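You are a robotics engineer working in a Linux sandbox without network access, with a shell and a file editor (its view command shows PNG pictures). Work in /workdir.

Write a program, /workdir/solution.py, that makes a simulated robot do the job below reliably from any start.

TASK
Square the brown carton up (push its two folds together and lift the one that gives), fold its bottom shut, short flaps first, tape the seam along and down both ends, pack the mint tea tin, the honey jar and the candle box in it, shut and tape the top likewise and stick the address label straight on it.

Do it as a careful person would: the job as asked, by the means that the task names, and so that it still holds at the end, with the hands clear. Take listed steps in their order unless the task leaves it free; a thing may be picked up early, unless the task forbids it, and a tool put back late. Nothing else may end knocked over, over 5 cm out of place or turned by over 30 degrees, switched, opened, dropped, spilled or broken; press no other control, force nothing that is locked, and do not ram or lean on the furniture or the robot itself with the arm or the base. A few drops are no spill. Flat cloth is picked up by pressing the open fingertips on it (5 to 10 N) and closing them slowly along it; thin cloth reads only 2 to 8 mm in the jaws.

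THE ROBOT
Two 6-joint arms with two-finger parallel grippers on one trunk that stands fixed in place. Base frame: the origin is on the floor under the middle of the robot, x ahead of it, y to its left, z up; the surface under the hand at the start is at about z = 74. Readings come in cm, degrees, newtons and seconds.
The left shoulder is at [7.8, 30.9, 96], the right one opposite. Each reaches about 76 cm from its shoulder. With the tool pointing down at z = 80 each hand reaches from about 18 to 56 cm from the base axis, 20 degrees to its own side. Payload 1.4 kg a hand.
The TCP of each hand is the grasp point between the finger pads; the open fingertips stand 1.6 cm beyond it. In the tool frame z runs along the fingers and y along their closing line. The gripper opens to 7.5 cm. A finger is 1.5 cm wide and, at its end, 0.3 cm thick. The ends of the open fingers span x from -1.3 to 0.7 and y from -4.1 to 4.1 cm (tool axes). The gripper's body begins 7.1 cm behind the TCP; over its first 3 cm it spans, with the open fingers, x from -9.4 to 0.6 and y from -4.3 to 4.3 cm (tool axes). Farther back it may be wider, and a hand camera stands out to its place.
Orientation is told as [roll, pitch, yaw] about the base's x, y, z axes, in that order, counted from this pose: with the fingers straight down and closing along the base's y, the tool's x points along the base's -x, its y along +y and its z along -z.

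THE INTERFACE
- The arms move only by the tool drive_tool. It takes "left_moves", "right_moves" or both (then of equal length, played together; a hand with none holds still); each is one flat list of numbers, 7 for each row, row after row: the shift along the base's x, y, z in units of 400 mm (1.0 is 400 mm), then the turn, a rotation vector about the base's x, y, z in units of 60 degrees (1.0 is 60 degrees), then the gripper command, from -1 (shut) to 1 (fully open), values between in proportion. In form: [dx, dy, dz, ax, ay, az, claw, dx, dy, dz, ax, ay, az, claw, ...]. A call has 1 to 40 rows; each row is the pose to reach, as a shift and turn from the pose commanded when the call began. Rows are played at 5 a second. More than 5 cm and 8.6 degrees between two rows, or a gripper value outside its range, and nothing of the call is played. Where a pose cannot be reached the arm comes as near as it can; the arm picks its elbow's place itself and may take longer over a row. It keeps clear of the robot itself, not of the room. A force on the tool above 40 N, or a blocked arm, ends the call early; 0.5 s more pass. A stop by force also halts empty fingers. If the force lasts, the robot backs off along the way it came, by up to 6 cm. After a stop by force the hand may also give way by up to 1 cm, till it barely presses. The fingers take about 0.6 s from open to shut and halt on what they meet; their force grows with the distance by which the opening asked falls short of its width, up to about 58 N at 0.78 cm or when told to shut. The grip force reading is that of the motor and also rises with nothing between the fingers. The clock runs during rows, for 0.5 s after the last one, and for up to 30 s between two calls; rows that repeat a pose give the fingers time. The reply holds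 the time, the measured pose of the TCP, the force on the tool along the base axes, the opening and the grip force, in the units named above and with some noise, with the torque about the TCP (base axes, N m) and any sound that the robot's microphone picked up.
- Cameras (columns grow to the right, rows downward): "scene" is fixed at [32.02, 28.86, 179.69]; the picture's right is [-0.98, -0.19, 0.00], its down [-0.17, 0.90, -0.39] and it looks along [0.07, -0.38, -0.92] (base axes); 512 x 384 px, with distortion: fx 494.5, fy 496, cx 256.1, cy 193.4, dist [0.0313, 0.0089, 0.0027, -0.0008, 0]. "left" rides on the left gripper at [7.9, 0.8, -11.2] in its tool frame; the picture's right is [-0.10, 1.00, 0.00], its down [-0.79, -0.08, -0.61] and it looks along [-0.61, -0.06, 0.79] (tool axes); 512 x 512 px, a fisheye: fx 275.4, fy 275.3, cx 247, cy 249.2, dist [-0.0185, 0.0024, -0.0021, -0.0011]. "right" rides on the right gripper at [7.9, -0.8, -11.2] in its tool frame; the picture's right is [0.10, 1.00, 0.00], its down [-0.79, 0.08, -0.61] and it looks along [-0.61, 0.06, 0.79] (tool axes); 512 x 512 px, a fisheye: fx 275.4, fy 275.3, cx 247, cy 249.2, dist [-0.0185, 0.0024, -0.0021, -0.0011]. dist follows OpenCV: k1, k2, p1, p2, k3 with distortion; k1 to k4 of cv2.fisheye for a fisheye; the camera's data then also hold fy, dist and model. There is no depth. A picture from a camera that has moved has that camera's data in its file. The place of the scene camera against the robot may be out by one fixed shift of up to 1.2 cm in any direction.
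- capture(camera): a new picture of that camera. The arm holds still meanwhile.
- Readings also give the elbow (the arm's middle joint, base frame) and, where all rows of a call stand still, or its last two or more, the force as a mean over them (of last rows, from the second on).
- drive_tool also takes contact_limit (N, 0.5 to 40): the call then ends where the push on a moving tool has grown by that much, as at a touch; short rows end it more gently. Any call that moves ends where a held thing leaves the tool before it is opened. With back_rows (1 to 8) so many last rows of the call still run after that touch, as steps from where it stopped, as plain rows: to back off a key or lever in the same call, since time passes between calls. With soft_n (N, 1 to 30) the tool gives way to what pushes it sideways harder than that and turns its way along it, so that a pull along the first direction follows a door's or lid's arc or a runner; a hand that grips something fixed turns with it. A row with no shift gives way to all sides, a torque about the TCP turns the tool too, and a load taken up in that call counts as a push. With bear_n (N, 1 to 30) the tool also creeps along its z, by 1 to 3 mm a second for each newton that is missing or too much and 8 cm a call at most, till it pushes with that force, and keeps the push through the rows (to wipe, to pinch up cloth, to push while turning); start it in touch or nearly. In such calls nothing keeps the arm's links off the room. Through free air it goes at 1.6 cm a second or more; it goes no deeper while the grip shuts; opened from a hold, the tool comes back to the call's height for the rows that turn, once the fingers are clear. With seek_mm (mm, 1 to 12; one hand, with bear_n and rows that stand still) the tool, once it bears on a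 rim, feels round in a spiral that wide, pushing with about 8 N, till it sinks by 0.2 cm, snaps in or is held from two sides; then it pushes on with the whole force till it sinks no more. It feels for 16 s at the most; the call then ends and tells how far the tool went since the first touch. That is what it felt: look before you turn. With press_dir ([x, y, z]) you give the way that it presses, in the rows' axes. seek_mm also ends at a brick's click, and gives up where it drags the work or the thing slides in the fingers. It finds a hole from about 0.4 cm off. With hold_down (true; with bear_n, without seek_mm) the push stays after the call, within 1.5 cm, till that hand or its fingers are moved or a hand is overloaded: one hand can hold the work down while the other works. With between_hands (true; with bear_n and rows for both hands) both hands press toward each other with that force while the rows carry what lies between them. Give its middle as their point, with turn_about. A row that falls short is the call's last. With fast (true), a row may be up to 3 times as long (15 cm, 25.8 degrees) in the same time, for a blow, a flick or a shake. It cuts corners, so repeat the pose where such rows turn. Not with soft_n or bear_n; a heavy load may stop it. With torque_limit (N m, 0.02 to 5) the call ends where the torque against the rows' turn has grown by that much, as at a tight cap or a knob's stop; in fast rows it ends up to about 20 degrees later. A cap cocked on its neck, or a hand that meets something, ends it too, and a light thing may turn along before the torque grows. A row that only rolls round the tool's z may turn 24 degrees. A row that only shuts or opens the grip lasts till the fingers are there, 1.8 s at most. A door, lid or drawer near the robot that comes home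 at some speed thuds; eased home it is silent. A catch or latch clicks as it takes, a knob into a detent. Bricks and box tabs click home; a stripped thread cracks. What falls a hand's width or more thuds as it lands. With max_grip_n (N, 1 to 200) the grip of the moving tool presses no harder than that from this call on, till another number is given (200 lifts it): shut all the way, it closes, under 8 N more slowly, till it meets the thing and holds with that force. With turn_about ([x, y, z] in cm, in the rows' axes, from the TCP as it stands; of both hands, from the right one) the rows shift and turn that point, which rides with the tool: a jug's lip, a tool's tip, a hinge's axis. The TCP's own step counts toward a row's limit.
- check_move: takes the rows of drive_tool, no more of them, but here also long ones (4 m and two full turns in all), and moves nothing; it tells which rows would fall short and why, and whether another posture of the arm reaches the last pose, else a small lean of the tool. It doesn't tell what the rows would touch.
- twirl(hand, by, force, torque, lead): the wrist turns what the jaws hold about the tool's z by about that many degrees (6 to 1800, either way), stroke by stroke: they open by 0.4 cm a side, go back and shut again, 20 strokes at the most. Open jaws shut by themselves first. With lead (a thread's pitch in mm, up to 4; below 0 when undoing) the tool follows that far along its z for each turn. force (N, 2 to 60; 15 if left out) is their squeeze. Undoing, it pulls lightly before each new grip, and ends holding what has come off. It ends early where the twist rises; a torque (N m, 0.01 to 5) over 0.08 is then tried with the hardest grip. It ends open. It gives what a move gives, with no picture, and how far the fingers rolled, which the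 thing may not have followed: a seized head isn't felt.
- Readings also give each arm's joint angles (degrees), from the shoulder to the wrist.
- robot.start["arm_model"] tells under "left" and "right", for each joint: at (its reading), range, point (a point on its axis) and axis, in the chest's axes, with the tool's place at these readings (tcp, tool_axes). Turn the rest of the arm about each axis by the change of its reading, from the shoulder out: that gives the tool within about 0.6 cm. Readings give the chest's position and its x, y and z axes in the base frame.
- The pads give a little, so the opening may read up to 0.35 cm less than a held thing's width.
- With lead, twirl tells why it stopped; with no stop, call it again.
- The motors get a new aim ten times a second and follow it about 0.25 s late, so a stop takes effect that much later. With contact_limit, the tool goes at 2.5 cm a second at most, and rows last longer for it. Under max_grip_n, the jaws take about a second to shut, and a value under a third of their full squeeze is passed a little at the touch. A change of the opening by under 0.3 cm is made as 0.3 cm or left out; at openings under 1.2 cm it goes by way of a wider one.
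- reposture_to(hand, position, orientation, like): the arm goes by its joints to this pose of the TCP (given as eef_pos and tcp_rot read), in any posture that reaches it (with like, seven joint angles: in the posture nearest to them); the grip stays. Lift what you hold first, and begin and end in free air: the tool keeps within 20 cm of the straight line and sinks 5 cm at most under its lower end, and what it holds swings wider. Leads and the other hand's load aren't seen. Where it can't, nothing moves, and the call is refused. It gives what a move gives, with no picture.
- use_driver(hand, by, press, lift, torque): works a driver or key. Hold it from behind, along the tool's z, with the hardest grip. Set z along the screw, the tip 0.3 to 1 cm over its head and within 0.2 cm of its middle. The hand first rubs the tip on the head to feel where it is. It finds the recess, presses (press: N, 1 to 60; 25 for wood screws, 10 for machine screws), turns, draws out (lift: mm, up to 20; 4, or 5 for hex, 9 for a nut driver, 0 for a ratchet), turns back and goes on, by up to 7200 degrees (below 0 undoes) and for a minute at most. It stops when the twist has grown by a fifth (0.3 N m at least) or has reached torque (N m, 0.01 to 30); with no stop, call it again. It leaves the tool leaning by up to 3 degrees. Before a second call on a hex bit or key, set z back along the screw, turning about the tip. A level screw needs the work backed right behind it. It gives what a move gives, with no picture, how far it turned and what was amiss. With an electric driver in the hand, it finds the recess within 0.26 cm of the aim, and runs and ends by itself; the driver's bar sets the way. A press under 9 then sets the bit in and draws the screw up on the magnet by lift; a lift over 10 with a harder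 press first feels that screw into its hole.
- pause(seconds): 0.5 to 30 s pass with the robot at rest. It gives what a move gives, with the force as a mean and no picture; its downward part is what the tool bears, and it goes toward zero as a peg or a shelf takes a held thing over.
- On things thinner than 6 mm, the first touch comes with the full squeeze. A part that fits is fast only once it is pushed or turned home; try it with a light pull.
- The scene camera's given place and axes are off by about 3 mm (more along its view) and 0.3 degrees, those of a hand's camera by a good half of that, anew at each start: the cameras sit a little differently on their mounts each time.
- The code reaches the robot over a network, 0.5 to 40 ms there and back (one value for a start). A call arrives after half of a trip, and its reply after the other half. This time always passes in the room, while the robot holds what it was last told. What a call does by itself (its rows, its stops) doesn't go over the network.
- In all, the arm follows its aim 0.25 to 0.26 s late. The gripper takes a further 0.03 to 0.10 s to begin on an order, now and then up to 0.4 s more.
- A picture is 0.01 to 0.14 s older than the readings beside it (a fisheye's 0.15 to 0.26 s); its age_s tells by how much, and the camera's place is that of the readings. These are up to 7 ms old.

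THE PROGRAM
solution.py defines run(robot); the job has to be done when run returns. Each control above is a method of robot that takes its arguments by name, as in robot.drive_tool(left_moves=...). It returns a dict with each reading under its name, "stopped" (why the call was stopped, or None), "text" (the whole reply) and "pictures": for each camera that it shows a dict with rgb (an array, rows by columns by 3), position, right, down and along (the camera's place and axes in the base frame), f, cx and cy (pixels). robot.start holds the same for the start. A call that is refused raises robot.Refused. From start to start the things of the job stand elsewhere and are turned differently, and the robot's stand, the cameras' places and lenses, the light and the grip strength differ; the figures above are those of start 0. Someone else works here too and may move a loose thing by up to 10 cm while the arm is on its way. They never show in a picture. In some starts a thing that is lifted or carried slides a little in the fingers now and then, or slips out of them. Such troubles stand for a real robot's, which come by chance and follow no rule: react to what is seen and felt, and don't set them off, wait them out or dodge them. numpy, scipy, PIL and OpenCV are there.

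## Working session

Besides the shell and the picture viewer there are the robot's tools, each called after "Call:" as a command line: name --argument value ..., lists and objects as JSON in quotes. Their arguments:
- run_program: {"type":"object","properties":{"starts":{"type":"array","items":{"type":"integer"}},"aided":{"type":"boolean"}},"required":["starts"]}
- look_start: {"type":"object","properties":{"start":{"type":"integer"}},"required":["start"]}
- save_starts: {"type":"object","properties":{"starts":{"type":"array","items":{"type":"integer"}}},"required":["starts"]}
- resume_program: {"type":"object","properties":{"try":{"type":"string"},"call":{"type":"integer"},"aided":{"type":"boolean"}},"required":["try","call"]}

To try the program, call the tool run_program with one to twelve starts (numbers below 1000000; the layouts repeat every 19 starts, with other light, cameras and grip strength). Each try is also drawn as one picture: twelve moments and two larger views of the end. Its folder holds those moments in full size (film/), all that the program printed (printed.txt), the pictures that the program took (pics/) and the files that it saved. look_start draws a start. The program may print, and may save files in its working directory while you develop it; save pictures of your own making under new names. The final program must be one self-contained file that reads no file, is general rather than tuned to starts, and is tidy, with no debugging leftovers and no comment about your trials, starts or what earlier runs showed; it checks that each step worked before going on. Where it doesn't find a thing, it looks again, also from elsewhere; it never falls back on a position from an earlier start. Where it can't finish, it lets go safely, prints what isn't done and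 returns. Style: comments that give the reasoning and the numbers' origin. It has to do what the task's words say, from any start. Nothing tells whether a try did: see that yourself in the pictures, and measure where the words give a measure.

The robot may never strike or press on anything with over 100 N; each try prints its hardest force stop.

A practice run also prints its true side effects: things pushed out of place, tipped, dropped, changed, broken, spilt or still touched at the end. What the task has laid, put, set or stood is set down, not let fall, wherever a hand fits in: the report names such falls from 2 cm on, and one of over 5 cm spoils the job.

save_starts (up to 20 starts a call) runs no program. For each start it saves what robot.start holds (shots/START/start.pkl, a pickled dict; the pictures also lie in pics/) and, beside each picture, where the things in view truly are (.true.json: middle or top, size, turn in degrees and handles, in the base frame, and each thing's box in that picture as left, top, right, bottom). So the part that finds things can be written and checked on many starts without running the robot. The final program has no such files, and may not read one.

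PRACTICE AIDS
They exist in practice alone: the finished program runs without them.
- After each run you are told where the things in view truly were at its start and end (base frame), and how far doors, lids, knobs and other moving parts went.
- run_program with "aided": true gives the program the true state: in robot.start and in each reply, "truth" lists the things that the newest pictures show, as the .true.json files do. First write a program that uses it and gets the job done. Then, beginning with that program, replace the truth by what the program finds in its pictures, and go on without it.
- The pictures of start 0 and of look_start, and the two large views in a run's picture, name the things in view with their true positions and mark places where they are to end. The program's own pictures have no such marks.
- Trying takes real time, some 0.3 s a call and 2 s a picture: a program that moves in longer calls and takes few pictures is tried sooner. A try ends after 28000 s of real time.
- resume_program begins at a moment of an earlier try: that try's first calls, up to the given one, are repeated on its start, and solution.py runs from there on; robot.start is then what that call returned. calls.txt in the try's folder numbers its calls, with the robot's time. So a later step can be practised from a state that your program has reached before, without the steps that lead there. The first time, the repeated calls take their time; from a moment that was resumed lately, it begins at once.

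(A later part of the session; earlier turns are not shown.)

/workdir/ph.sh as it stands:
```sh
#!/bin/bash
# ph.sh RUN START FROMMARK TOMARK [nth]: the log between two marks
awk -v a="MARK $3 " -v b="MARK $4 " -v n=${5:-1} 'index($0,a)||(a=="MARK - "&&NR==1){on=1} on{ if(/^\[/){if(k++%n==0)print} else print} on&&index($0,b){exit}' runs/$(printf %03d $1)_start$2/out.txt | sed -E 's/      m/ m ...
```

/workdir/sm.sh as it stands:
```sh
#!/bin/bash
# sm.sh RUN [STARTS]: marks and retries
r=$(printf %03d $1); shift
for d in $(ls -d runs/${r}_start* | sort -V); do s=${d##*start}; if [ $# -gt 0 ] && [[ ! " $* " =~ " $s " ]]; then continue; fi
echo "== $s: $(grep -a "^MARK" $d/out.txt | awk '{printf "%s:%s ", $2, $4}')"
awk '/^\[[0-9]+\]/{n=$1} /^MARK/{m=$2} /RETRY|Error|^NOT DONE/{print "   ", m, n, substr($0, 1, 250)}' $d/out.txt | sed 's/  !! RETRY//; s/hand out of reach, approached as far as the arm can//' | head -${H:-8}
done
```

```bash
cd /workdir && cat p/j_flaps.py p/m_label.py
```

```text
# ---------------------------------------------------------------- the flaps

# The force near a flap's edge after 0, 15, 30 and 45 degrees of bend. A long crease that is new is stiff until it breaks.
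SHORT_CREASE, LONG_CREASE, NEW_CREASE = (0, 3.5, 3.5, 3.5), (0, 1.7, 3.3, 5), (0, 5.5, 3.5, 3.5)
HOLD = 12              # pressed down this hard, the carton stays put under those forces: the table's friction is 0.4


def rest_angle(held):
    """Where a flap comes to rest after it has been held at this angle for some seconds, as measured."""
    return 0.62 * held - 3.5 * np.sign(held)


def push_flaps(bench, jobs, holding=None, avoid=None):
    """Pushes flaps round their hinges with the fingertips, which stay there. Returns their ways back.

    jobs: {arm: (flap, angle, offset along its hinge)}. holding: the force with which the other hand presses the carton down,
    or 0 if it grips it. avoid: {arm: more boxes to keep clear of at the end}.
    """
    rig, carton = bench.rig, bench.carton
    way = {arm: np.sign(to - getattr(carton, name)) for arm, (name, to, _) in jobs.items()}

    def angle(arm, share):
        name, to, _ = jobs[arm]
        return np.interp(share, (0, 1), (getattr(carton, name) - 18 * way[arm], to))

    def moved(arm, share):
        return max(0, (angle(arm, share) - getattr(carton, jobs[arm][0])) * way[arm])

    def state(share):
        return replace(carton, **{name: getattr(carton, name) + moved(arm, share) * way[arm] for arm, (name, _, _) in jobs.items()})

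    def point(arm, share):
        name, _, offset = jobs[arm]
        hinge, out, fold = carton.flap(name, angle(arm, share))
        # A flap that leans toward the finger is met by its edge.
        radius = FLAP - np.interp(angle(arm, share) * way[arm], (-55, -20), (0.4, 1.7))
        return hinge + out * radius - fold * 0.4 * way[arm] + unit(carton.wall(name)[1]) * offset

    def force(arm, share):
        name = jobs[arm][0]
        crease = SHORT_CREASE if name in SHORT else NEW_CREASE if carton.under and abs(getattr(carton, name)) < 6 else LONG_CREASE
        return carton.flap(name, angle(arm, share))[2] * way[arm] * np.interp(moved(arm, share), (0, 15, 30, 45), crease)

    def space_at(arm, share):
        return bench.space('carton').plus(work=state(share).boxes() + [PLATFORM_BERTH, *(avoid or {}).get(arm, [])] * (share == 1))

    span = max(abs(angle(arm, 1) - angle(arm, 0)) for arm in jobs)
    keys = np.linspace(0, 1, 2 + int(span / 40)).tolist()
    poses = plan_tips(rig, {arm: lambda share, arm=arm: point(arm, share) for arm in jobs}, keys, space_at)
    starts = {arm: backed(poses[arm](0), 2.5) for arm in jobs}
    bring(rig, {arm: start if arm.solve(*start)[1] > 1 else poses[arm](0) for arm, start in starts.items()}, bench.space(), 0)
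    for arm in jobs:
        rig.settle(arm)
    # A finger that falls behind slides toward the hinge and shoves the carton away, so they go in short steps.
    shares = np.linspace(0, 1, int(span / 2.2))
    paths = {arm: [(*poses[arm](share), force(arm, share)) for share in shares] for arm in jobs}
    if holding is not None:
        paths[rig.other(arm)] = [(*rig.other(arm).goal, -force(arm, share) * (1, 1, 0) - holding * Z) for share in shares]
    rig.follow(paths, steer=list(jobs if holding else paths))
    bench.note(state(1))
    ways_back = {}
    for arm, (name, to, _) in jobs.items():
        free = np.interp(rest_angle(to) * way[arm] - 15, (angle(arm, 0) * way[arm], to * way[arm]), (0, 1))
        ways_back[arm] = [poses[arm](share) for share in np.linspace(1, free, 8)]
    return ways_back


def let_flaps_go(bench, ways_back, names):
    """Waits until the creases have set, and takes the fingers back as the flaps spring after them."""
    bench.rig.robot.pause(seconds=8)
    for arm in ways_back:
        arm.trim = np.zeros(6)
    bench.rig.follow(ways_back)
    bench.note(replace(bench.carton, **{name: rest_angle(getattr(bench.carton, name)) for name in names}))
    for arm in ways_back:
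        back_off(bench.rig, arm, bench.space(), 3)


def inspect(bench, names, *arms):
    """Looks at the carton and measures the angles of these flaps."""
    carton = bench.look(bench.carton, *arms, aim=True, skew=3)
    for name in names:
        angle, score = flap_angle(bench.views, carton, name, -75, 125)
        print(f'  FLAPS {name} {angle:.0f} ({score:.2f}) | true', flaps_text())  # DEV
        if score > 0.22 and (name in LONG or min(carton.near, carton.far) < 25):
            carton = replace(carton, **{name: angle})
    return bench.note(carton)


def bend_until(bench, names, angle, done):
    """Bends opposite flaps until done(angles) says that they stand right. Both at once, so that the light carton stays put."""
    arms = bench.rig.arms if names == SHORT else bench.rig.arms[::-1]
    for tries_left in (3, 2, 1, 0):
        if done(vec(*[getattr(bench.carton, name) for name in names])).all():
            return
        if not tries_left:
            raise Trouble(f'the {" and ".join(names)} flaps do not stay as they are bent')
        let_flaps_go(bench, push_flaps(bench, {arm: (name, angle, 0) for arm, name in zip(arms, names)}), names)
        inspect(bench, names, *arms)


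def spread_flaps(bench):
    """Bends the flaps outward, to make room for the hand."""
    for names in LONG, SHORT:
        bend_until(bench, names, -58, lambda angles: angles < -18)


def fold_short_top_flaps(bench):
    """The goods keep the left flap from being bent far enough to stay, so the left hand holds it. Returns a function that lets go."""
    rig, left, right = bench.rig, bench.left, bench.right
    covering = [replace(bench.carton, near=angle).boxes()[6] for angle in (50, 70, 90)]
    back = push_flaps(bench, {left: ('left', 100, 4.5), right: ('right', 156, 2)}, avoid={left: covering})
    rig.move(left, (*left.goal, -HOLD * Z))
    let_flaps_go(bench, {right: back[right]}, ['right'])
    if inspect(bench, ['right'], right).right < 87:
        let_flaps_go(bench, push_flaps(bench, {right: ('right', 162, 2)}, HOLD), ['right'])
        if inspect(bench, ['right'], right).right < 85:
            raise Trouble('the right flap does not stay down')

    def let_go():
        left.trim = np.zeros(6)
        rig.move(left, backed(left.goal, 5))
        bench.note(replace(bench.carton, left=90))

    return let_go


def fold_shut(bench, fold_short_flaps):
    """Folds all four flaps. The long ones spring back halfway, and are pressed down as they are taped.

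    fold_short_flaps(bench) leaves the left hand holding the carton, and returns a function that lets go.
    """
    rig, carton = bench.rig, bench.carton
    if min(carton.near, carton.far) > 35:
        return
    # Each is pushed close to the hand that holds the carton, or it swings round that hand.
    offset = -0.5 if carton.under else 2
    first, second = jobs = [(bench.right, ('near', 89, offset)), (bench.left, ('far', 89, offset - 4))]
    let_go = holding = None
    if max(carton.near, carton.far) < 25:
        if min(carton.left, carton.right) < 87:
            bend_until(bench, LONG, -35, lambda angles: angles < -3)
        let_go, holding = fold_short_flaps(bench), HOLD if carton.under else 0
    elif carton.far > carton.near:
        second, first = jobs
    # The hand that has shut one long flap holds the carton down by it while the other is shut.
    back = push_flaps(bench, dict([first]), holding)
    rig.move(first[0], (*first[0].goal, -HOLD * Z))
    if let_go:
        let_go()
    back.update(push_flaps(bench, dict([second]), HOLD))
    let_flaps_go(bench, back, LONG)
    carton = inspect(bench, LONG, *rig.arms)
    if min(carton.near, carton.far) <= 35:
        raise Trouble('the long flaps do not stay as they are bent')
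# ---------------------------------------------------------------- the label

LABEL_LENGTH, LABEL_HEIGHT = 11.4, 7.5


def label_pose(point, yaw, pitch, x):
    """The fingertips at this point, one above and one under a label that runs along yaw. x: turn in its plane, and a half turn."""
    return tip_at(point, rz(yaw) @ ry(pitch) @ rz(x[..., 0]) @ rx(180 * (x[..., 1] > 0)) @ frame(X, Y))


def lay_label(bench):
    """Peels the label off by its free end, and rolls it onto the top from the far end on."""
    rig, carton, plan, reach = bench.rig, bench.look(bench.carton, *bench.rig.arms, aim=True), [], LABEL_LENGTH - 1.4

    def laying(yaw, angle, x):
        """The label hangs about 12 degrees below the fingers' line. It lies on the near flap, as the leaflet shows it."""
        end = carton.at(0, -2.8, TOP) + rz(yaw) @ X * LABEL_LENGTH / 2
        return label_pose(end + rz(yaw) @ ry(angle) @ X * -reach, yaw, 36, x)

    def taking(label, x, back=0, up=0):
        return label_pose(label.at(1.2 - LABEL_LENGTH / 2 - back, 0, LABEL_HEIGHT + up), label.yaw, x[..., 2], x)

    def hover(label):
        options = []
        for arm, yaw in ((bench.left, carton.yaw), (bench.right, carton.yaw + 180)):
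            space = bench.space(LABEL.name, 'carton').plus(work=label.boxes() + carton.boxes()).beside(rig.other(arm))

            def cost(x):
                total = (x[:, 0] / 25) ** 2 + ((x[:, 2] - 12) / 8) ** 2 + 3 * (arm is bench.right)
                for pose in (taking(label, x), taking(label, x, 4), taking(label, x, 10, 6), laying(yaw, 48, x), laying(yaw, 9, x)):
                    total = posture_cost(arm, *pose, 1.5, space, total, room=1, keep=100)
                return total

            x, least = search(cost, (-45, -1, 8), (45, 1, 32), 400, 2)
            cost(x[None]); print('  label', arm.name, x, '%.0f' % least)  # DEV
            options.append((least, arm, yaw, x))
        plan[:] = least, arm, yaw, x = min(options, key=lambda option: option[0])
        if least > 100:
            raise Trouble('no hand can bring the label to the carton')
        return {arm: taking(label, x, 4)}

    for arm in rig.arms:
        park(rig, arm, bench.space())
    label = bench.approach(LABEL.name, hover, gap=2.2)
    _, arm, yaw, x = plan
    rig.move(arm, taking(label, x, 3.5))
    rig.settle(arm)
    rig.move(arm, taking(label, x), step=0.6, steer=[arm])
    rig.jaws(arm, 0, max_grip_n=15)
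    rig.move(arm, taking(label, x, 3, 1.5), taking(label, x, 10, 6))
    # The label's far end, hanging down.
    p, R = laying(yaw, 48, x)
    arm.held = balls((carton.at(0, -2.8, TOP) + grid([LABEL_LENGTH / 2], [-3, 3], [0]) @ rz(-yaw) - p) @ R, 1)
    travel(rig, arm, raised((p, R), 4), bench.space())
    rig.settle(arm)
    rig.move(arm, *[laying(yaw, angle, x) for angle in np.linspace(48, 4.5, 12)], step=0.7)
    arm.let_go()
    rig.jaws(arm, 1.2)
    for back, up in ((1.5, 0.3), (2.5, 0.5), (3, 4)):
        rig.shift(arm, rz(yaw) @ vec(-back, 0, up))
    x, y, z = carton.at(0, -2.8, TOP)
    bench.note(replace(STUCK_LABEL, x=x, y=y, z=z, yaw=yaw))


def press_label(bench):
    """Presses the label down from the end that was laid first; the open fingers bear on both its halves at once."""
    rig, carton, label, spots = bench.rig, bench.carton, bench.things[STUCK_LABEL.name], np.linspace(4.4, -4.4, 5)

    def pose(x, u):
        """x: the hand's lean along the label, and a half turn about the fingers."""
        return tip_at(label.at(u), carton.R @ ry(x[..., 0]) @ rz(180 * (x[..., 1] > 0)) @ DOWN)

    def cost(arm, x):
        space, total = bench.space('carton').plus(work=carton.boxes()), (x[:, 0] / 25) ** 2
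        for u, up in grid(spots[::4], (0, 4)):
            total = posture_cost(arm, *raised(pose(x, u), up), 3.5, space, total, keep=60)
        return total

    arm, x = best_hand(rig.arms, cost, (-50, -1), (50, 1), 'press the label down')
    park(rig, rig.other(arm), bench.space())
    label = bench.look(label, arm, aim=True)
    travel(rig, arm, raised(pose(x, spots[0]), 3), bench.space(), gap=3.5)
    for touch in (pose(x, u) for u in spots):
        rig.move(arm, raised(touch, 1.5), *[(*touch, -Z * push) for push in (0, 5, 10, 10, 10, 10, 3)], raised(touch, 1.5))
    rig.shift(arm, 4 * Z)
    label = bench.look(label, arm, aim=True)
    u, v, _ = (label.at() - carton.at()) @ carton.R
    if abs(wrap(label.yaw - carton.yaw, 180)) > 8 or abs(u) > 5 or abs(v) > 4.2:
        raise Trouble('the label does not lie straight on the top')
```

```bash
cd /workdir && cat p/c_plan.py
```

```text
# ---------------------------------------------------------------- clearance and paths

# The robot's own platform, mast and head, measured in its pictures, and the table.
PLATFORM = box((0, 0, 84), (31.6, 90, 8.4))
BODY = [PLATFORM, box((-4.6, 0, 115), (7, 7, 60)), box((-3, 0, 146), (20, 26, 16))]
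# The robot's guard goes by the commanded posture, which lies some centimetres beyond that of a hand that presses.
PLATFORM_BERTH = (PLATFORM[0] + 3 * X, *PLATFORM[1:])
ARM_BASES = [box((6, y, 93.5), (10, 10, 11)) for y in (-30, 30)]
TABLE_TOP = box((60, 0, TABLE - 5), (90, 200, 10))
EYE = vec(7.9, 0.8, -11.2)             # the left hand's camera in its tool frame; the right one's is mirrored

# Tool rotations to choose from: every 10 degrees of lean, and every 15 degrees about the fingers.
ROTATIONS = np.array([rz(way) @ ry(-lean) @ rz(roll - way) @ DOWN for lean in range(0, 100, 10)
                      for way in np.arange(0, 360, 360 / max(1, round(30 * sin(lean)))) for roll in range(0, 360, 15)])


def hand_balls(side, gap):
    """Balls (x, y, z, radius) that outline the hand in the tool frame.

    A finger is a wedge: from its end it thickens by 21 degrees on the outside and widens by 55 degrees toward -x.
    """
    rows, half = [], gap / 2
    for back in (0, 1, 2, 3.2, 4.5, 5.9):
        thick, wide = 0.3 + 0.39 * back, 1.1 + 1.45 * back
        rows += [(x, y, 1.6 - back, 0) for x in np.linspace(0.3, 0.3 - wide, 2 + int(back / 2)) for y in (-half - thick, half + thick)]
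        r, cores = (0.9 * thick, [0]) if gap < 1 else (thick / 2, [-half - thick / 2, half + thick / 2])
        rows += [(x, y, 1.6 - back, r) for x in np.linspace(0.3 - r, 0.3 - wide + 1.8 * r, 3) for y in cores if back]
    rails = ((-5.3, max(3.6, half + 1.9)), (-7.5, 3.5))
    rows += [(x, y, z, 0.8) for x in np.linspace(-8.7, -0.3, 5) for z, wide in rails for y in np.linspace(-wide, wide, 5)]
    rows += [(-4.4, 0, z, 3.0) for z in (-10, -12.5, -15, -17.5)]
    rows += [(8.6, 0.8 * side, -12.1, 1.9), (5.2, 0.5 * side, -12, 1.1), (2, 0.3 * side, -11.6, 1.1)]
    return np.array(rows)


def forearm_start(joints, axes):
    """The forearm is cranked: it starts beside the elbow."""
    d = joints[3] - joints[2]
    return joints[3] - (d * cos(ELBOW_BEND) + np.cross(axes[1], d) * sin(ELBOW_BEND)) * cos(ELBOW_BEND)


def wrist_motor(joints, axes):
    """The fifth joint's motor stands out along its axis."""
    return joints[4] + 6.5 * unit(np.cross(joints[4] - joints[3], axes[1]))


def arm_balls(side, q, hand):
    """Centres, for each row of q, and radii of the hand's balls and of 13 more along the arm, the upper arm's last."""
    p, R, joints, axes = chain(side, q)
    crank = forearm_start(joints, axes)
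    links = [wrist_motor(joints, axes), joints[4], joints[3]]
    links += [joints[3] + (crank - joints[3]) * t for t in (0.17, 0.34, 0.5, 0.67, 0.84)]
    links += [joints[2] + (joints[1] - joints[2]) * t for t in (0.2, 0.4, 0.6)] + [joints[2], crank]
    centres = np.concatenate([p[:, None] + hand[:, :3] @ R.transpose(0, 2, 1), np.stack(links, 1)], 1)
    return centres, np.r_[hand[:, 3], 3.6, 3.8, 4.6, 4.8, [4.2] * 7, 6, 6]


def link_boxes(side, q, gap, shift=0):
    p, R, joints, axes = chain(side, q)
    crank, motor = forearm_start(joints, axes), wrist_motor(joints, axes)
    hand = (((-1.5, 0, 0.1), (4, gap + 2, 3)), ((-3.5, 0, -3), (8, gap + 5, 3)), ((-4.5, 0, -6.4), (10, max(9, gap + 5.7), 4)),
            ((-4.4, 0, -14), (6, 6, 10)), ((6, 0.8 * side, -12), (8, 3.5, 3.5)))
    boxes = [box(p + R @ vec(*centre), size, R) for centre, size in hand]
    boxes += [bar(joints[3], joints[4], 6.5, axes[1]), bar(joints[4], motor, 6.4, axes[1]), bar(crank, joints[3], 8, axes[1]),
              bar(joints[1], joints[2], 7.5, axes[1]), box((joints[2] + crank) / 2, (10, 10, 15), frame(crank - joints[2], axes[1]))]
    return [(centre + shift, axes, half) for centre, axes, half in boxes]


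@dataclass
class Space:
    """What an arm has to keep clear of."""
    things: list
    work: list = ()        # what the fingertips are to touch: the nearer to them, the less room is asked for
    guarded: list = ()     # the other arm as the robot believes it to stand, which its own guard goes by

    def plus(self, things=(), work=()):
        return Space([*self.things, *things], [*self.work, *work], self.guarded)

    def beside(self, arm, q=None, gap=None):
        """The same with this arm standing in it."""
        q, gap = arm.aim if q is None else q, arm.grip if gap is None else gap
        p, R = arm.pose_at(q)
        held = [box(p + R @ ball[:3], [1.8 * ball[3]] * 3, R) for ball in arm.held]
        return Space([*self.things, *link_boxes(arm.side, arm.true(q), gap, arm.shift), *held], self.work,
                     [*self.guarded, *link_boxes(arm.side, q, gap)])


def clearance(arm, q, gap, space):
    """The least distance between the arm and the things in space, for each row of q."""
    q, bare = np.atleast_2d(q), hand_balls(arm.side, gap)
    hand = np.vstack([bare, arm.held])
    centres, radii = arm_balls(arm.side, arm.true(q), hand)
    centres += arm.shift
    room = box_distance(centres, space.things) - radii
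    if len(space.work):
        far = np.r_[norm(np.c_[hand[:, 0], abs(hand[:, 1]) - gap / 2, hand[:, 2]] - TIP), [30] * 13]
        near = box_distance(centres, space.work) - radii + 0.3 * (far < 3)
        room = np.minimum(room, np.where(far < 1.5, 9, near * np.maximum(1, 10 / np.maximum(far, 1))))
    centres, radii = arm_balls(arm.side, q, bare)
    # check_move shows that the guard steps in at up to 1.5 cm from the other arm and 0.7 cm from the body.
    guard = (box_distance(centres, space.guarded) - radii).min(1) - 1.5
    body = (box_distance(centres[:, :-5], BODY + ARM_BASES) - radii[:-5]).min(1) - 0.7
    return np.minimum(room.min(1), np.minimum(guard, body))


def strain(margin, room=2.0):
    """Cost of a posture: nothing with 12 degrees to the joints' limits and 2 cm of room."""
    return np.where(margin < 1, 999 - 5 * margin, np.maximum(2 - margin / 6, 0) ** 2 + 9 * np.maximum(2 - room, 0) ** 2)


def posture_cost(arm, p, R, gap, space, wish=0, room=2.0, keep=300):
    """The cost of each pose, on top of wish. Clearance is dear, so all but the most promising are ruled out."""
    q, margin = arm.solve(p, R)
    cost = strain(margin) + wish
    best = np.argsort(cost)[:keep]
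    total = cost + 999
    total[best] = cost[best] + 9 * np.maximum(room - clearance(arm, q[best], gap, space), 0) ** 2
    if len(q) == 1: print('      m %.0f c %.1f' % (margin[0], clearance(arm, q, gap, space)[0]), end='')  # DEV
    return total


def thread(arm, stages, gap=0, stiff=1.0, keep=400):
    """Picks one pose of each stage (positions, rotations, costs, space) so that all fit and the joints move little.

    Returns the poses and their total cost.
    """
    layers = []
    for positions, rotations, costs, space in stages:
        positions = np.broadcast_to(positions, (len(rotations), 3))
        q, margin = arm.solve(positions, rotations)
        costs = costs + 0 * margin
        ok = np.flatnonzero(margin >= 1)
        if not len(ok):
            raise Trouble(f'the {arm.name} arm cannot reach {positions[0].round()}')
        # Clearance is dear, so it is reckoned for a random share of the candidates when there are very many.
        ok = ok[np.argsort(strain(margin[ok]) + costs[ok] + RANDOM.uniform(0, 2, len(ok)))[:4 * keep]]
        cost = strain(margin[ok], clearance(arm, q[ok], gap, space)) + costs[ok]
        best = np.argsort(cost)[:keep]
        ok, cost, back = ok[best], cost[best], None
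        if layers:
            q0, cost0 = layers[-1][2:4]
            ways = cost0 + stiff * (dot(q[ok], q[ok])[:, None] + dot(q0, q0) - 2 * q[ok] @ q0.T) / 900
            back, cost = ways.argmin(1), cost + ways.min(1)
        layers.append((positions[ok], rotations[ok], q[ok], cost, back))
    k = layers[-1][3].argmin()
    total, poses = layers[-1][3][k], []
    for positions, rotations, _, _, back in layers[::-1]:
        poses.append((positions[k], rotations[k]))
        k = None if back is None else back[k]
    return poses[::-1], total


def blend(keys, rotations):
    """A function that interpolates the rotations given at these values of its argument."""
    if len(keys) == 1:
        return lambda key: rotations[0]
    order = np.argsort(keys)
    slerp = Slerp(vec(*keys)[order], Rotation.from_matrix(np.array(rotations)[order]))
    return lambda key: slerp(np.clip(key, min(keys), max(keys))).as_matrix()


def plan_tips(rig, paths, keys, space_at, choices=None, gap=0, stiff=3.0):
    """Chooses how the hands stand while their fingertips follow {arm: function of a key}.

    choices: {arm: function of a key that gives the rotations to choose from}. Returns {arm: function from a key to a pose}.
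    """
    chosen = {}
    for arm in list(paths) * len(paths):      # two hands take turns, each making way for the other
        other, stages = rig.other(arm), []
        for i, key in enumerate(keys):
            point, space = paths[arm](key), space_at(arm, key)
            if other in chosen:
                space = space.beside(other, other.solve(*chosen[other][i])[0], gap)
            elif other in paths:
                way = unit(unit((paths[other](key) - point) * (1, 1, 0)) + 0.7 * other.side * Y)
                space = space.plus([box((paths[other](key) + point) / 2 + 19 * way, (40, 60, 60), frame(Z, way))])
            else:
                space = space.beside(other)
            rotations = choices[arm](key) if choices else ROTATIONS
            stages.append((point - rotations @ TIP, rotations, 0, space))
        chosen[arm], cost = thread(arm, stages, gap, stiff)
        print('  tips', arm.name, 'cost %.0f' % cost, [np.round(R[:, 2], 2).tolist() for _, R in (chosen[arm][0], chosen[arm][-1])])  # DEV

    def poses(arm):
        rotation = blend(keys, [R for _, R in chosen[arm]])
        return lambda key: tip_at(paths[arm](key), rotation(key))

    return {arm: poses(arm) for arm in paths}


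def backed(pose, by):
    """The pose drawn back along the fingers."""
    return pose[0] - pose[1][..., 2] * by, pose[1]


def raised(pose, by):
    return pose[0] + Z * by, pose[1]


def joint_line(side, q0, q1, step, turn):
    """Postures on the straight line in joint space, no farther apart than this at the tool."""
    p, R = forward(side, q0 + np.linspace(0, 1, 9)[:, None] * (q1 - q0))
    longest = max(norm(np.diff(p, axis=0)).max() / step, norm(rotvec(R[1:] @ R[:-1].transpose(0, 2, 1))).max() / turn)
    count = max(1, math.ceil(8 * longest))
    return q0 + np.arange(1, count + 1)[:, None] / count * (q1 - q0)


def find_path(arm, q0, q1, gap, space, upright, room):
    """Postures to pass on the way to q1, found by growing a tree of free lines from each end until they meet.

    upright: a direction in the tool frame that is to stay within 40 degrees of up.
    """
    ends = np.array([q0, q1])
    end_room, end_places = clearance(arm, ends, gap, space), forward(arm.side, ends)[0]
    if end_room[1] < -1:
        raise Trouble(f'there is no room for the {arm.name} arm')

    def advance(a, b):
        """The postures on the line from a to b as far as it is free, and whether that is all of it."""
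        q = joint_line(arm.side, a, b, 1.5, 4)
        # Where an end lies close to something, the room asked for grows with the distance from that end.
        needed = np.minimum((end_room - 0.25 + 0.15 * norm(forward(arm.side, q)[0][:, None] - end_places)).min(1), room)
        level = np.full(len(q), True) if upright is None else (arm.pose_at(q)[1] @ upright)[:, 2] > cos(40)
        for i in range(0, len(q), 12):
            free = level[i:i + 12] & (clearance(arm, q[i:i + 12], gap, space) >= needed[i:i + 12])
            if not free.all():
                return q[:i + free.argmin()], False
        return q, True

    def grow(tree, q):
        """A tree is a list of paths from its end. Extends the path that comes nearest to q."""
        path = min(tree, key=lambda path: norm((path[-1] - q) * (2, 2, 2, 1, 1, 0.5)))
        line, there = advance(path[-1], q)
        if there or len(line) > 1:
            tree.append(path + [line[-1 if there else -2]])
        return there

    trees = [[q0]], [[q1]]
    met = grow(trees[0], q1)
    trees[1].append([q1, q1])
    for i in range(1200):
        if met:
            break
        own, other = trees[i % 2], trees[1 - i % 2]
        p, R = arm.pose_at(own[RANDOM.integers(len(own))][-1])
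        spread = RANDOM.uniform(0.5, 4)
        via, margin = arm.solve(p + spread * (RANDOM.normal(0, 2, 3) + Z * RANDOM.uniform(0, 4) - R[:, 2] * RANDOM.uniform(0, 3)),
                                turned(RANDOM.normal(0, 7 * spread, 3)) @ R)
        count = len(own)
        if margin > 2 and abs(via[4] - 90) < 80:
            grow(own, via)
        met = len(own) > count and grow(other, own[-1][-1])
    if not met:
        raise Trouble(f'no free way for the {arm.name} arm')
    rest, path = trees[0][-1][1:] + trees[1][-1][-2::-1], [q0]
    while rest:
        k = next((k for k in range(len(rest) - 1, 0, -1) if advance(path[-1], rest[k])[1]), 0)
        path, rest = path + [rest[k]], rest[k + 1:]
    return path[1:]


def travel(rig, arm, pose, space, gap=None, upright=None, hold=1):
    """Takes an arm through free air to a pose."""
    q, margin = arm.solve(*pose)
    if margin < -1:
        raise Trouble(f'the {arm.name} arm cannot reach {pose[0].round()}')
    arm.grip, arm.trim = arm.grip if gap is None else gap, np.zeros(6)
    for room in (2, 3.5, 5):
        path = find_path(arm, arm.aim, q, max(arm.grip, arm.gap), space.beside(rig.other(arm)), upright, room)
        postures = np.vstack([joint_line(arm.side, a, b, 3.5, 7) for a, b in zip([arm.aim] + path, path)] + [q] * hold)
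        try:
            return rig.play({arm: [(posture, NO_FORCE) for posture in postures]})
        except Unreachable:
            if room == 5:
                raise


def back_off(rig, arm, space, far=6):
    """Frees a hand that may be touching something, by the short straight move that gains the most room."""
    space = space.beside(rig.other(arm))
    if clearance(arm, arm.q, arm.grip, space) < 3:
        p, R = arm.pose
        ways = unit(RANDOM.normal(0, 0.7, (120, 3)) - R[:, 2] + Z / 2)
        postures = [np.clip(arm.solve(p + ways * far * share, np.tile(R, (120, 1, 1)))[0], Q_MIN + 3, Q_MAX - 3) for share in (0.15, 0.4, 0.7, 1)]
        best = np.argmax(sum(clearance(arm, q, arm.grip, space) - 99 * (arm.margin(q) < -9) for q in postures) - 4 * ways @ R[:, 2])
        rig.play({arm: [(arm.q, NO_FORCE)] + [(q[best], NO_FORCE) for q in postures]})


def bring(rig, poses, space, gap, hold=1):
    """Takes each arm in {arm: pose} there. If the second still stands in the way of the first, it goes aside."""
    first, *others = poses
    for other in others:
        if clearance(first, first.solve(*poses[first])[0], gap, Space([]).beside(other)) < 4:
            park(rig, other, space)
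    for arm, pose in poses.items():
        travel(rig, arm, pose, space, gap, hold=hold)


def park(rig, arm, space):
    """Takes an arm out to its own side, high over the table and out of the other's way."""
    travel(rig, arm, arm.pose_at(vec(-35, -10, 98, 72, 90, 0)), space, gap=0)
```

```bash
cd /workdir && ./sm.sh 117 40 41 42 44 52 | cut -c1-230; W=170 ./ph.sh 117 52 over spread | grep -a -B14 -A1 -m1 RETRY;  W=170 ./ph.sh 117 41 over spread | grep -a -B14 -A1 -m1 RETRY
```

```text
== 40: survey:121 aside:145 open:192 square:270 bottom:490 tape:661 over:729 spread:837 tin:883 jar:923 candles:965 top:1181 tape2:1650 label:1695 press:1721 back:1755 
    top [1267]  the carton has not come to its place ['<lambda>', 'tape_seam', 'slide']
    top [1369]  the carton has not come to its place ['<lambda>', 'tape_seam', 'slide']
== 41: survey:121 aside:155 open:202 square:284 bottom:500 tape:663 over:731 spread:834 tin:878 jar:918 candles:960 top:1245 tape2:1484 label:1527 press:1551 back:1583 
    over [763]  the left hand is held up ['spread_flaps', 'bend_until', 'push_flaps', 'follow']
    candles [1063]  right hand would fall short: row 16, 17, 18, 19, 20, 21, 22, 23, 24, 25 (row 16: the arm would meet the robot's body; short by 0.2 cm and 4.0 degrees; another posture of the arm reaches the last pose) ['fold_to
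    top [1461]  the carton's left end is not taped ['<lambda>', 'tape_seam', 'check_tape']
== 42: survey:121 aside:155 open:250 square:330 bottom:548 tape:747 over:819 spread:911 tin:953 jar:995 candles:1074 top:1290 tape2:1575 label:1622 press:1648 back:1682 
    aside [188]  the carton does not open ['open_carton']
    top [1552]  the carton's left end is not taped ['<lambda>', 'tape_seam', 'check_tape']
== 44: survey:121 aside:155 open:252 square:330 bottom:540 tape:787 over:903 spread:1001 tin:1047 jar:1093 candles:1166 top:1384 tape2:1591 label:1634 press:1660 back:1690 
    aside [188]  the carton does not open ['open_carton']
== 52: survey:121 aside:155 open:202 square:475 bottom:691 tape:868 over:938 spread:1033 tin:1116 jar:1152 candles:1194 top:1400 tape2:1605 label:1654 press:1680 back:1714 
    open [246]  the fingers missed the carton's flap ['square_up', 'set_square', 'shear', '__init__', 'take_flaps']
    open [313]  the fingers missed the carton's flap ['square_up', 'set_square', 'shear', '__init__', 'take_flaps']
    open [376]  the fingers missed the carton's flap ['square_up', 'set_square', 'shear', '__init__', 'take_flaps']
    over [972]  the right hand is held up ['spread_flaps', 'bend_until', 'push_flaps', 'follow']
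[946] l 41.0 -9.2 90.9 e -0.1 0.1 -0.2 | ft=-5 44.7 -9.4 y-58
[948] l 41.0 -9.2 90.9 e -0.1 0.1 -0.2 | ft=-5 44.7 -9.4 y-58
[950] r 33.5 -17.1 89.3 e -0.2 -0.1 0 | l 42.3 -10.6 89.3 e 0.2 -0.3 0.5 | ft=-5 44.6 -9.4 79.1 y-58
[952] r 33.0 -17.5 89.5 e 0.2 0.2 0 | l 42.8 -10.2 89.5 e 0.2 -0.2 0.4 | ft=-5 44.6 -9.4 79.1 y-58
[954] r 32.4 -17.9 89.7 e 0.4 0.1 0.2 | l 43.4 -9.9 89.6 e 0.1 -0.2 0.1 | ft=-5 44.5 -9.6 79.2 y-59 t91
[956] r 31.8 -18.2 89.7 e 0 -0.1 0.1 | l 44.0 -9.5 89.7 e -0.2 0 -0.3 | ft=-8 Bt=-3 44.1 -9.7 79.3 y-59 t91
[958] r 31.2 -18.6 89.7 e -0.2 -0.1 -0.1 | l 44.6 -9.1 89.7 e -0.2 0.1 -0.3 | ft=-12 Bt=-9 44.4 -9.5 79.4 y-59 t91
[960] r 30.6 -19.0 89.6 e 0.4 0.3 0 | l 45.2 -8.7 89.6 e -0.3 0 -0.5 | ft=-16 Bt=-12 44.4 -9.5 79.1 y-59
[962] r 30.0 -19.4 89.4 e 0.8 0.5 0.2 | l 45.8 -8.4 89.4 e -0.7 -0.2 -0.4 | ft=-17 Bt=-13 44.4 -9.5 79.1 y-59
[964] r 29.4 -19.7 89.1 e 1.1 0.6 0.3 | l 46.4 -8.0 89.1 e -1.0 -0.7 -0.1 | ft=-18 Bt=-18 44.6 -9.6 79.1 y-60
[966] r 28.9 -20.0 88.7 e 0.3 0.3 -0.2 | l 46.9 -7.7 88.7 e -0.6 -1.0 0.1 | ft=-21 Bt=-39 45.2 -9.8 79.1 y-61
[968] r 28.4 -20.3 88.3 e 0.4 0.3 -0.1 | l 47.4 -7.4 88.3 e -0.6 -0.9 0.2 | ft=-27 Bt=-47 45.2 -9.8 y-61
[970] r 28.0 -20.6 87.8 e -0.4 -0.5 0 | l 47.8 -7.1 87.8 e 0.4 -0.1 0.4 | ft=-42 Bt=-61 45.5 -9.5 y-60
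[972] r 27.6 -20.9 87.3 e -3.5 -1.9 0.4 | l 48.2 -6.9 87.3 e 2.4 3.6 -0.5 | ft=-21 Bt=-28 48.0 -7.2 78.6 y-58 t68
  !! RETRY the right hand is held up ['spread_flaps', 'bend_until', 'push_flaps', 'follow']
[974] l 51.7 -0.4 89.4 e -0.1 -0.4 0 | ft=-20 Bt=-28 49.4 -5.9 78.8 y-65 t76
[737] r 31.5 -19.9 91.6 e -0.1 -0.1 -0.2 | 43.2 -11.9 y-58
[739] r 31.5 -19.9 91.6 e -0.1 0 -0.2 | 43.2 -11.9 y-58
[741] r 31.5 -19.9 91.6 e -0.1 0 -0.1 | 43.2 -11.9 y-58
[743] r 31.8 -19.1 89.3 e 0 0 0.3 | l 40.7 -12.9 89.3 e -0.2 0.1 -0.4 | 43.2 -11.9 y-58
[745] r 31.2 -19.4 89.5 e 0.7 0.3 0.2 | l 41.3 -12.5 89.5 e 0.2 -0.1 0.3 | 43.2 -11.9 y-58
[747] r 30.6 -19.8 89.7 e 0.1 0.1 0 | l 41.9 -12.2 89.6 e 0 0 0.1 | 42.9 -12.6 y-60
[749] r 30.0 -20.1 89.7 e 0 -0.1 0 | l 42.5 -11.8 89.7 e -0.3 -0.2 -0.1 | ft=-2 Bt=-3 42.7 -12.7 y-60
[751] r 29.4 -20.5 89.7 e -0.1 -0.1 0.1 | l 43.1 -11.4 89.7 e -0.2 0 -0.2 | ft=-8 Bt=-9 42.8 -12.5 y-60 t89
[753] r 28.8 -20.9 89.6 e 0.2 0.2 0 | l 43.7 -11.1 89.6 e -0.3 0 -0.1 | ft=-12 Bt=-11 42.8 -12.4 y-60
[755] r 28.2 -21.2 89.4 e 0.7 0.5 0.2 | l 44.3 -10.7 89.4 e -0.6 -0.3 -0.1 | ft=-15 Bt=-12 42.9 -12.4 y-61
[757] r 27.6 -21.6 89.1 e 1.0 0.6 0.2 | l 44.9 -10.4 89.1 e -0.6 -0.4 0 | ft=-22 Bt=-15 42.9 -12.4 y-61
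[759] r 27.1 -21.9 88.7 e 0.4 0.3 -0.1 | l 45.4 -10.1 88.7 e -0.7 -0.5 0 | Bt=-31 ft=-27 42.9 -12.4 y-61
[761] r 26.6 -22.2 88.3 e 0.2 0.3 -0.2 | l 45.9 -9.8 88.3 e -0.3 -0.3 -0.2 | Bt=-41 ft=-42 42.9 -12.4 y-61
[763] r 26.2 -22.4 87.8 e -1.4 -0.7 -0.1 | l 46.3 -9.5 87.8 e 2.6 1.6 0.4 | Bt=-30 ft=-29 40.9 -13.5 81.7 y-61 t101
  !! RETRY the left hand is held up ['spread_flaps', 'bend_until', 'push_flaps', 'follow']
[765] l 49.8 -6.1 91.6 e 0.1 0.1 0.1 | Bt=-21 ft=-25 38.3 -14.7 82.5 y-60 t104
```

```bash
cd /workdir && W=175 ./ph.sh 117 52 open square | grep -a -v "^\[[0-9]*\] [lr] [-0-9. ]* e [-0-9. ]* | [^lr]" | sed -n 1,40p
```

```text
MARK open call 202 cpu 19 clock None
  place carton 37.1 -22.7 -54.9 cost 11.0
 m 65 c 2.8 m 59 c 0.4 m 33 c 1.5 m 18 c 5.9 m 40 c 9.2 m 22 c 10.6 m 15 c 12.0 m 24 c 12.1  hand take the carton by its flap left [ 4.5 50.   0.1  3.5 48.   4.3] 28 29
  LOOK carton 37.2 -21.8 -80.6 skew 56 moved 0.1 0.1 0 score 0.44 err 0.3 0.3 0.1 0.4
[214] l 29.2 -24.4 86.3 e 0.2 -0.4 0.6 gap 0.3 | Bb=-13 ft=3 th=2 35.3 -12.5 80.2 y-85 t31
[216] l 42.8 -20.3 98.5 e -0.3 0.5 -1.5 gap 0.3 | th=40 30.3 -17.9 y-56 t84
[218] l 42.8 -20.3 98.5 e -0.2 0.2 -0.7 gap 0.3 | th=40 30.4 -18.6 87.1 y-55 t84
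[220] l 42.8 -20.3 98.5 e -0.2 0.2 -0.7 gap 0.3 | th=40 30.4 -18.7 87.1 y-55 t85
[222] l 42.8 -20.3 98.5 e 0 -0.1 0.1 gap 0.3 | th=40 30.7 -19.1 87.7 y-55 t84
[224] l 42.8 -20.3 95.7 e 0.5 -0.7 1.5 gap 0.3 | Bb=3 ft=2 th=37 31.2 -19.1 86.9 y-56 t88
  LOOK carton 37.9 -22.3 -58.7 skew 45 moved 0.9 0.5 -3.8 score 0.31 (0.13) err -0.4 -0.4 0 -3.7
 m 27 c 1.7 m 11 c 4.1 m 34 c 5.1 m 32 c 6.3  hand pair left [ 3.  55.   0.3  3.5  4. ] 9
 m 35 c 1.2 m 23 c 2.7 m 14 c 5.1 m 26 c 9.0  hand pair right [ -0.5 -17.5  -0.9   3.5  18.9] 7
 m 27 c 1.3 m 10 c 3.5 m 32 c 5.0 m 32 c 7.5  hand pair left [ 4.2 52.5  0.4  3.5 13.7] 12
 m 29 c 1.3 m 15 c 3.0 m 11 c 4.3 m 24 c 9.0  hand pair right [ -2.8 -16.6  -1.    3.5  11.9] 4
  LOOK carton 38.8 -22.4 -55.2 skew 39 moved 0.9 -0.1 3.5 score 0.40 err 0.5 -0.5 0 -0.2
[244] l 44.4 -22.4 94.6 e 0 0.4 -0.8 | r 30.5 -18.4 93.9 e -0.2 0 0 | th=36 31.5 -19.4 y-55
[246] l 44.4 -22.4 94.6 e 0.2 0.2 -0.6 gap 3.4 | r 30.5 -18.4 93.9 e -0.8 -0.2 -0.4 gap 0.37 | fb=-9 th=33 31.6 -19.9 y-49 t89
  !! RETRY the fingers missed the carton's flap ['square_up', 'set_square', 'shear', '__init__', 'take_flaps']
  LOOK carton 39.1 -22.0 -49.6 skew 37 moved 0.3 0.4 5.6 score 0.49 err 0.3 -0.1 0 0.4
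  FLAPS near 0 (0.50) 
  FLAPS far 0 (0.64) 
  FLAPS left -2 (0.57) 
  FLAPS right 2 (0.55) 
  place carton 37.1 -22.4 -54.8 cost 10.9
 m 24 c 3.0 m 10 c 8.0 m 21 c 3.0 m 8 c 8.0 m 23 c 13.1 m 23 c 13.0 m 22 c 12.9 m 21 c 12.8  hand take the carton by its flap right [ 6.3 31.   0.8  3.5  6.8  4.5] 5 3
  LOOK carton 39.2 -21.9 -49.9 skew 37 moved 0.1 0.1 -0.3 score 0.50 err 0.4 0 0 0.1
[281] r 43.3 -19.6 94.1 e -0.1 0.1 -0.3 gap 0.3 | th=36 31.7 -19.9 y-50
[283] r 41.3 -20.5 94.1 e 0.2 0 -0.1 gap 0.3 | th=36 30.2 -19.7 y-55 t89
[285] r 41.3 -20.5 94.1 e -0.3 -0.1 -0.1 gap 0.3 | th=36 29.6 -19.8 y-55
[287] r 41.3 -20.5 94.1 e -0.3 -0.1 -0.1 gap 0.3 | th=36 29.6 -19.8 y-55
[289] r 41.3 -20.5 94.1 e -0.3 -0.1 -0.1 gap 0.3 | th=36 29.6 -19.7 y-55 t89
[291] r 41.3 -20.5 94.1 e -0.2 -0.1 -0.1 gap 0.3 | th=36 29.7 -19.7 y-55 t89
  LOOK carton 36.8 -22.3 -54.7 skew 37 moved -0.3 0 0.1 score 0.45 err 0.2 0 0 0.3
 m 26 c 1.7 m 9 c 3.7 m 38 c 5.4 m 38 c 6.5  hand pair left [ 3.2 52.7  0.1  3.5  0. ] 8
 m 31 c -0.1 m 22 c 1.2 m 11 c 4.2 m 25 c 9.0  hand pair right [ -2.6 -19.6  -0.4   3.5  20. ] 33
 m 23 c 1.3 m 6 c 3.3 m 40 c 4.9 m 35 c 5.1  hand pair left [ 1.5 55.   0.4  3.2 18.5] 15
 m 26 c 1.3 m 16 c 3.5 m 9 c 3.5 m 24 c 8.9  hand pair right [ -3.7 -20.8  -0.8   3.5  14.8] 7
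  LOOK carton 36.9 -22.2 -55.3 skew 38 moved 0.1 0.2 -0.6 score 0.45 err 0.3 0.1 0 -0.3
[311] l 44.0 -24.5 94.9 e 0 0.2 -0.6 | r 28.3 -17.4 94.0 e -0.3 0 -0.1 | th=36 29.8 -19.6 y-55
```

```bash
cd /workdir && W=150 ./ph.sh 117 40 top tape2 | sed -E 's/rb=[0-9]+ //; s/[lr]t=[0-9]+ //g' | sed -n 1,48p
```

```text
MARK top call 1181 cpu 90 clock None
  place carton 38.6 -20.2 -56.6 cost 2.4
  tips left cost 14 [[05, -0.76, -0.64], [05, -0.76, -0.64]]
  tips right cost 10 [[-0.11, 0.33, -0.94], [-0.11, 0.33, -0.94]]
  tips left cost 14 [[05, -0.76, -0.64], [05, -0.76, -0.64]]
  tips right cost 10 [[-0.11, 0.33, -0.94], [-0.11, 0.33, -0.94]]
[1183] r 27.3 -44.8 103.3 e 0.1 0.1 0 | ft=52 Bt=53 43.8 -7.4 y-48
[1185] l 28.9 2.2 89.4 e -0.1 0.3 -0.2 | ft=52 Bt=53 43.8 -7.4 y-48
[1187] l 28.4 -2.9 79.0 e 0 0.2 -0.1 | ft=52 Bt=53 43.8 -7.4 y-48
[1189] r 47.0 -22.8 79.0 e -0.1 0.2 -0.3 | Bt=53 ft=52 43.8 -7.4 y-48
  LOOK carton 37.6 -12.9 -48.1 skew 91 moved -0.1 -0.1 0.3 score 0.45 err 0.1 -0.1 0 -0.1
[1194] l 28.4 -2.8 79.0 e 0.1 0 0 | Bt=53 ft=52 43.8 -7.4 y-48
[1196] r 47.0 -22.8 79.0 e 0.2 0.1 -0.1 | Bt=53 ft=52 43.8 -7.4 y-48
[1198] r 47.0 -22.8 79.0 e 0.1 0.1 -0.1 | Bt=53 ft=52 43.8 -7.4 y-48
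[1200] r 47.0 -22.8 79.0 e 0.2 0.1 -0.1 | Bt=53 ft=52 43.8 -7.4 y-48
[1202] l 29.8 -4.3 79.0 e -0.2 0 0 | r 45.6 -21.3 79.0 e 0 -0.3 0.2 | Bt=53 ft=52 43.9 -7.5 y-48
[1204] l 30.1 -5.4 79.0 e 0 0.5 0 | r 45.6 -22.7 79.0 e -0.3 -0.1 0 | Bt=53 ft=52 44.0 -9.2 y-53
[1206] l 30.5 -6.4 79.0 e 0.2 0.5 -0.1 | r 45.5 -24.1 79.0 e -0.3 -0.2 0.1 | ft=52 Bt=53 44.4 -10.8 y-56
[1208] l 30.9 -7.5 79.0 e 0.1 0.3 -0.1 | r 45.5 -25.5 79.0 e -0.1 -0.2 0.1 | ft=52 Bt=53 44.6 -12.2 y-57
[1210] l 31.2 -8.5 79.0 e 0.1 0.2 -0.1 | r 45.4 -26.9 79.0 e 0.3 0 0.2 | ft=52 Bt=53 44.9 -13.5 y-58
[1212] l 31.6 -9.6 79.0 e -0.1 0.1 0 | r 45.4 -28.3 79.0 e 0.2 -0.1 0.2 | ft=52 Bt=53 45.0 -14.8 y-58
[1214] l 32.0 -10.7 79.0 e -0.1 0.1 0 | r 45.3 -29.7 79.0 e 0.1 0 0.2 | ft=52 Bt=53 45.3 -16.2 y-60
[1216] l 32.0 -10.7 79.0 e -0.1 0.1 0 | r 45.3 -29.7 79.0 e 0 0 0.2 | ft=52 Bt=53 45.3 -16.2 y-60
[1218] l 32.0 -10.7 79.0 e -0.1 0.1 0 | r 45.3 -29.7 79.0 e 0 0 0.2 | ft=52 Bt=53 45.3 -16.2 y-60
[1220] l 30.8 -9.0 79.0 e -0.2 0.1 -0.1 | r 46.4 -31.4 79.0 e 0 -0.4 0.1 | ft=52 Bt=53 45.3 -16.2 y-60
[1222] l 32.0 -9.0 96.4 e 0.1 0.2 -0.5 | ft=52 Bt=53 45.3 -16.2 y-60
[1225] r 35.9 -33.7 95.5 e 0.1 0 0 | Bt=53 ft=52 45.3 -16.2 y-60
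  LOOK carton 38.2 -20.3 -60.2 skew 91 moved -0.4 -0.1 -3.6 score 0.54 err 0.1 0.1 0 -0.2
  tips left cost 2 [[0.1, -0.86, -0.5], [0.1, -0.86, -0.5]]
  tips right cost 5 [[0.35, 0.68, -0.64], [0.35, 0.68, -0.64]]
  tips left cost 2 [[0.1, -0.86, -0.5], [0.1, -0.86, -0.5]]
  tips right cost 5 [[0.35, 0.68, -0.64], [0.35, 0.68, -0.64]]
[1229] r 27.3 -44.8 103.3 e 0 0 0.1 | ft=52 Bt=53 45.3 -16.2 y-60
[1231] l 31.1 -8.6 79.0 e -0.3 0.1 -0.1 | ft=52 Bt=53 45.3 -16.2 y-60
[1233] r 45.3 -31.9 79.0 e 0 0.2 -0.5 | Bt=53 ft=52 45.3 -16.2 y-60
  LOOK carton 38.0 -20.3 -59.7 skew 91 moved -0.2 0 0.5 score 0.51 err -0.1 0.1 0 0.3
[1238] l 31.1 -8.6 79.0 e 0.1 -0.2 0.3 | Bt=53 ft=52 45.3 -16.2 y-60
[1240] l 31.1 -8.6 79.0 e 0 -0.2 0.2 | Bt=53 ft=52 45.3 -16.2 y-60
[1242] l 31.1 -8.6 79.0 e 0 -0.2 0.1 | Bt=53 ft=52 45.3 -16.2 y-60
[1244] r 45.3 -31.9 79.0 e 0 0.2 -0.5 | Bt=53 ft=52 45.3 -16.2 y-60
[1246] r 45.3 -31.9 79.0 e -0.2 0.2 -0.5 | Bt=53 ft=52 45.3 -16.2 y-60
[1248] r 45.3 -31.9 79.0 e -0.5 0.3 -0.5 | Bt=53 ft=52 45.3 -16.2 y-60
[1250] l 32.2 -10.3 79.0 e 0.4 0.3 -0.1 | r 44.2 -30.2 79.0 e 0 -0.2 1.0 | Bt=53 ft=52 44.9 -16.8 y-63
[1252] l 32.1 -10.5 79.0 e 0.7 0.5 -0.1 | r 44.9 -29.9 79.0 e -0.1 -0.2 1.0 | ft=52 Bt=53 44.9 -16.8 y-63
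[1254] l 32.0 -10.7 79.0 e 0.7 0.7 -0.1 | r 45.5 -29.6 79.0 e -0.2 -0.2 1.0 | ft=52 Bt=53 44.9 -16.8 y-63
[1256] l 31.9 -11.0 79.0 e 0.6 0.8 -0.2 | r 46.1 -29.3 79.0 e -0.1 -0.1 1.0 | ft=52 Bt=53 44.9 -16.8 y-63
[1258] l 31.9 -11.0 79.0 e 0.4 0.6 -0.2 | r 46.1 -29.3 79.0 e 0.1 -0.2 1.1 | ft=52 Bt=53 44.9 -16.9 y-63
[1260] l 31.9 -11.0 79.0 e 0.2 0.5 -0.3 | r 46.1 -29.3 79.0 e 0.1 -0.1 1.0 | ft=52 Bt=53 44.9 -16.9 y-63
```

```bash
cd /workdir && grep -a -B1 RETRY runs/117_start52/out.txt | grep -a "gap" | cut -c1-200; grep -a -A3 -m1 RETRY runs/117_start52/out.txt | tail -3 | cut -c1-150; echo; grep -a -B1 "RETRY the fingers missed the carton" runs/1[01]*/out.txt | grep -a gap | sed -E 's/ F -?[0-9]+ -?[0-9]+ -?[0-9]+//g; s/runs.//; s/.out.txt//' | cut -c1-170; ls runs/117_start52/pics | grep png | awk -F_ '$1>235 && $1<265'
```

```text
[246] l 44.4 -22.4 94.6 e 0.2 0.2 -0.6 F 4 -3 -0 gap 3.4 | r 30.5 -18.4 93.9 e -0.8 -0.2 -0.4 F -0 -1 5 gap 0.37 | fb=-9 th=33 31.6 -19.9 86.4 y-49 t89
[313] l 44.0 -24.5 94.9 e 0.1 -0.3 0.2 F 3 -2 2 gap 3.29 | r 28.3 -17.4 94.0 e -0.7 -0.3 -0.4 F -1 0 2 gap 0.33 | Bb=2 fb=-9 th=33 30.4 -19.7 86.4 y-50 t87
[376] l 44.3 -24.7 94.8 e 0.3 -0.0 -0.2 F 6 -5 0 gap 3.44 | r 28.7 -17.5 94.0 e -0.7 -0.5 -0.4 F -2 -1 4 gap 0.3 | fb=-9 th=32 30.2 -19.3 86.4 y-50 t87
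[248] l 44.4 -22.4 94.6 e 0.3 -0.1 -0.4 F 4 -4 1 | fb=-7 th=36 31.8 -19.9 86.4 y-53 t87
[250] r 30.5 -18.4 93.9 e -0.2 0.2 -0.2 F 1 -1 1 | th=36 31.8 -19.8 86.4 y-50 t90
[252] l 44.3 -20.4 97.6 e -0.0 -0.3 0.2 F 5 -6 2 | th=36 31.8 -19.8 86.4 y-50 t90

102_start2-[956] l 42.7 -10.6 86.8 e -0.2 0.1 -0.4 gap 0.27 | r 29.1 -18.1 86.4 e 0.2 -0.1 -0.2 | lb=92 Bt=38 th=88 43.3 -11.1 79.0 y-50 t90
102_start2-[981] l 43.3 -10.1 86.7 e -0.3 0.1 -0.6 gap 0.27 | r 31.1 -19.3 86.3 e -0.0 0.0 -0.1 | lb=92 Bt=32 th=88 43.6 -10.7 79.0 y-46 t90
108_start2-[912] l 42.5 -10.0 86.7 e -0.2 0.1 -0.5 gap 0.27 | r 29.6 -18.4 86.4 e 0.2 0.5 0.1 | lb=92 Bt=43 th=88 42.9 -10.5 79.0 y-47 t90
108_start2-[937] l 42.9 -9.3 86.6 e -0.2 0.0 -0.4 gap 0.27 | r 31.4 -19.4 86.7 e -0.1 -0.0 -0.3 | lb=92 ft=-2 Bt=32 th=88 43.3 -9.9 79.0 y-43 t90
113_start39-[443] l 33.4 -13.1 95.0 e 0.3 0.0 0.1 gap 0.29 | r 42.3 -35.8 94.0 e -0.1 -0.1 -0.2 | fb=-7 Bb=-13 th=83 36.3 -17.0 86.4 y-58 t90
117_start52-[246] l 44.4 -22.4 94.6 e 0.2 0.2 -0.6 gap 3.4 | r 30.5 -18.4 93.9 e -0.8 -0.2 -0.4 gap 0.37 | fb=-9 th=33 31.6 -19.9 86.4 y-49 t89
117_start52-[313] l 44.0 -24.5 94.9 e 0.1 -0.3 0.2 gap 3.29 | r 28.3 -17.4 94.0 e -0.7 -0.3 -0.4 gap 0.33 | Bb=2 fb=-9 th=33 30.4 -19.7 86.4 y-50 t87
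117_start52-[376] l 44.3 -24.7 94.8 e 0.3 -0.0 -0.2 gap 3.44 | r 28.7 -17.5 94.0 e -0.7 -0.5 -0.4 gap 0.3 | fb=-9 th=32 30.2 -19.3 86.4 y-50 t87
239_left.png
240_scene.png
262_left.png
```

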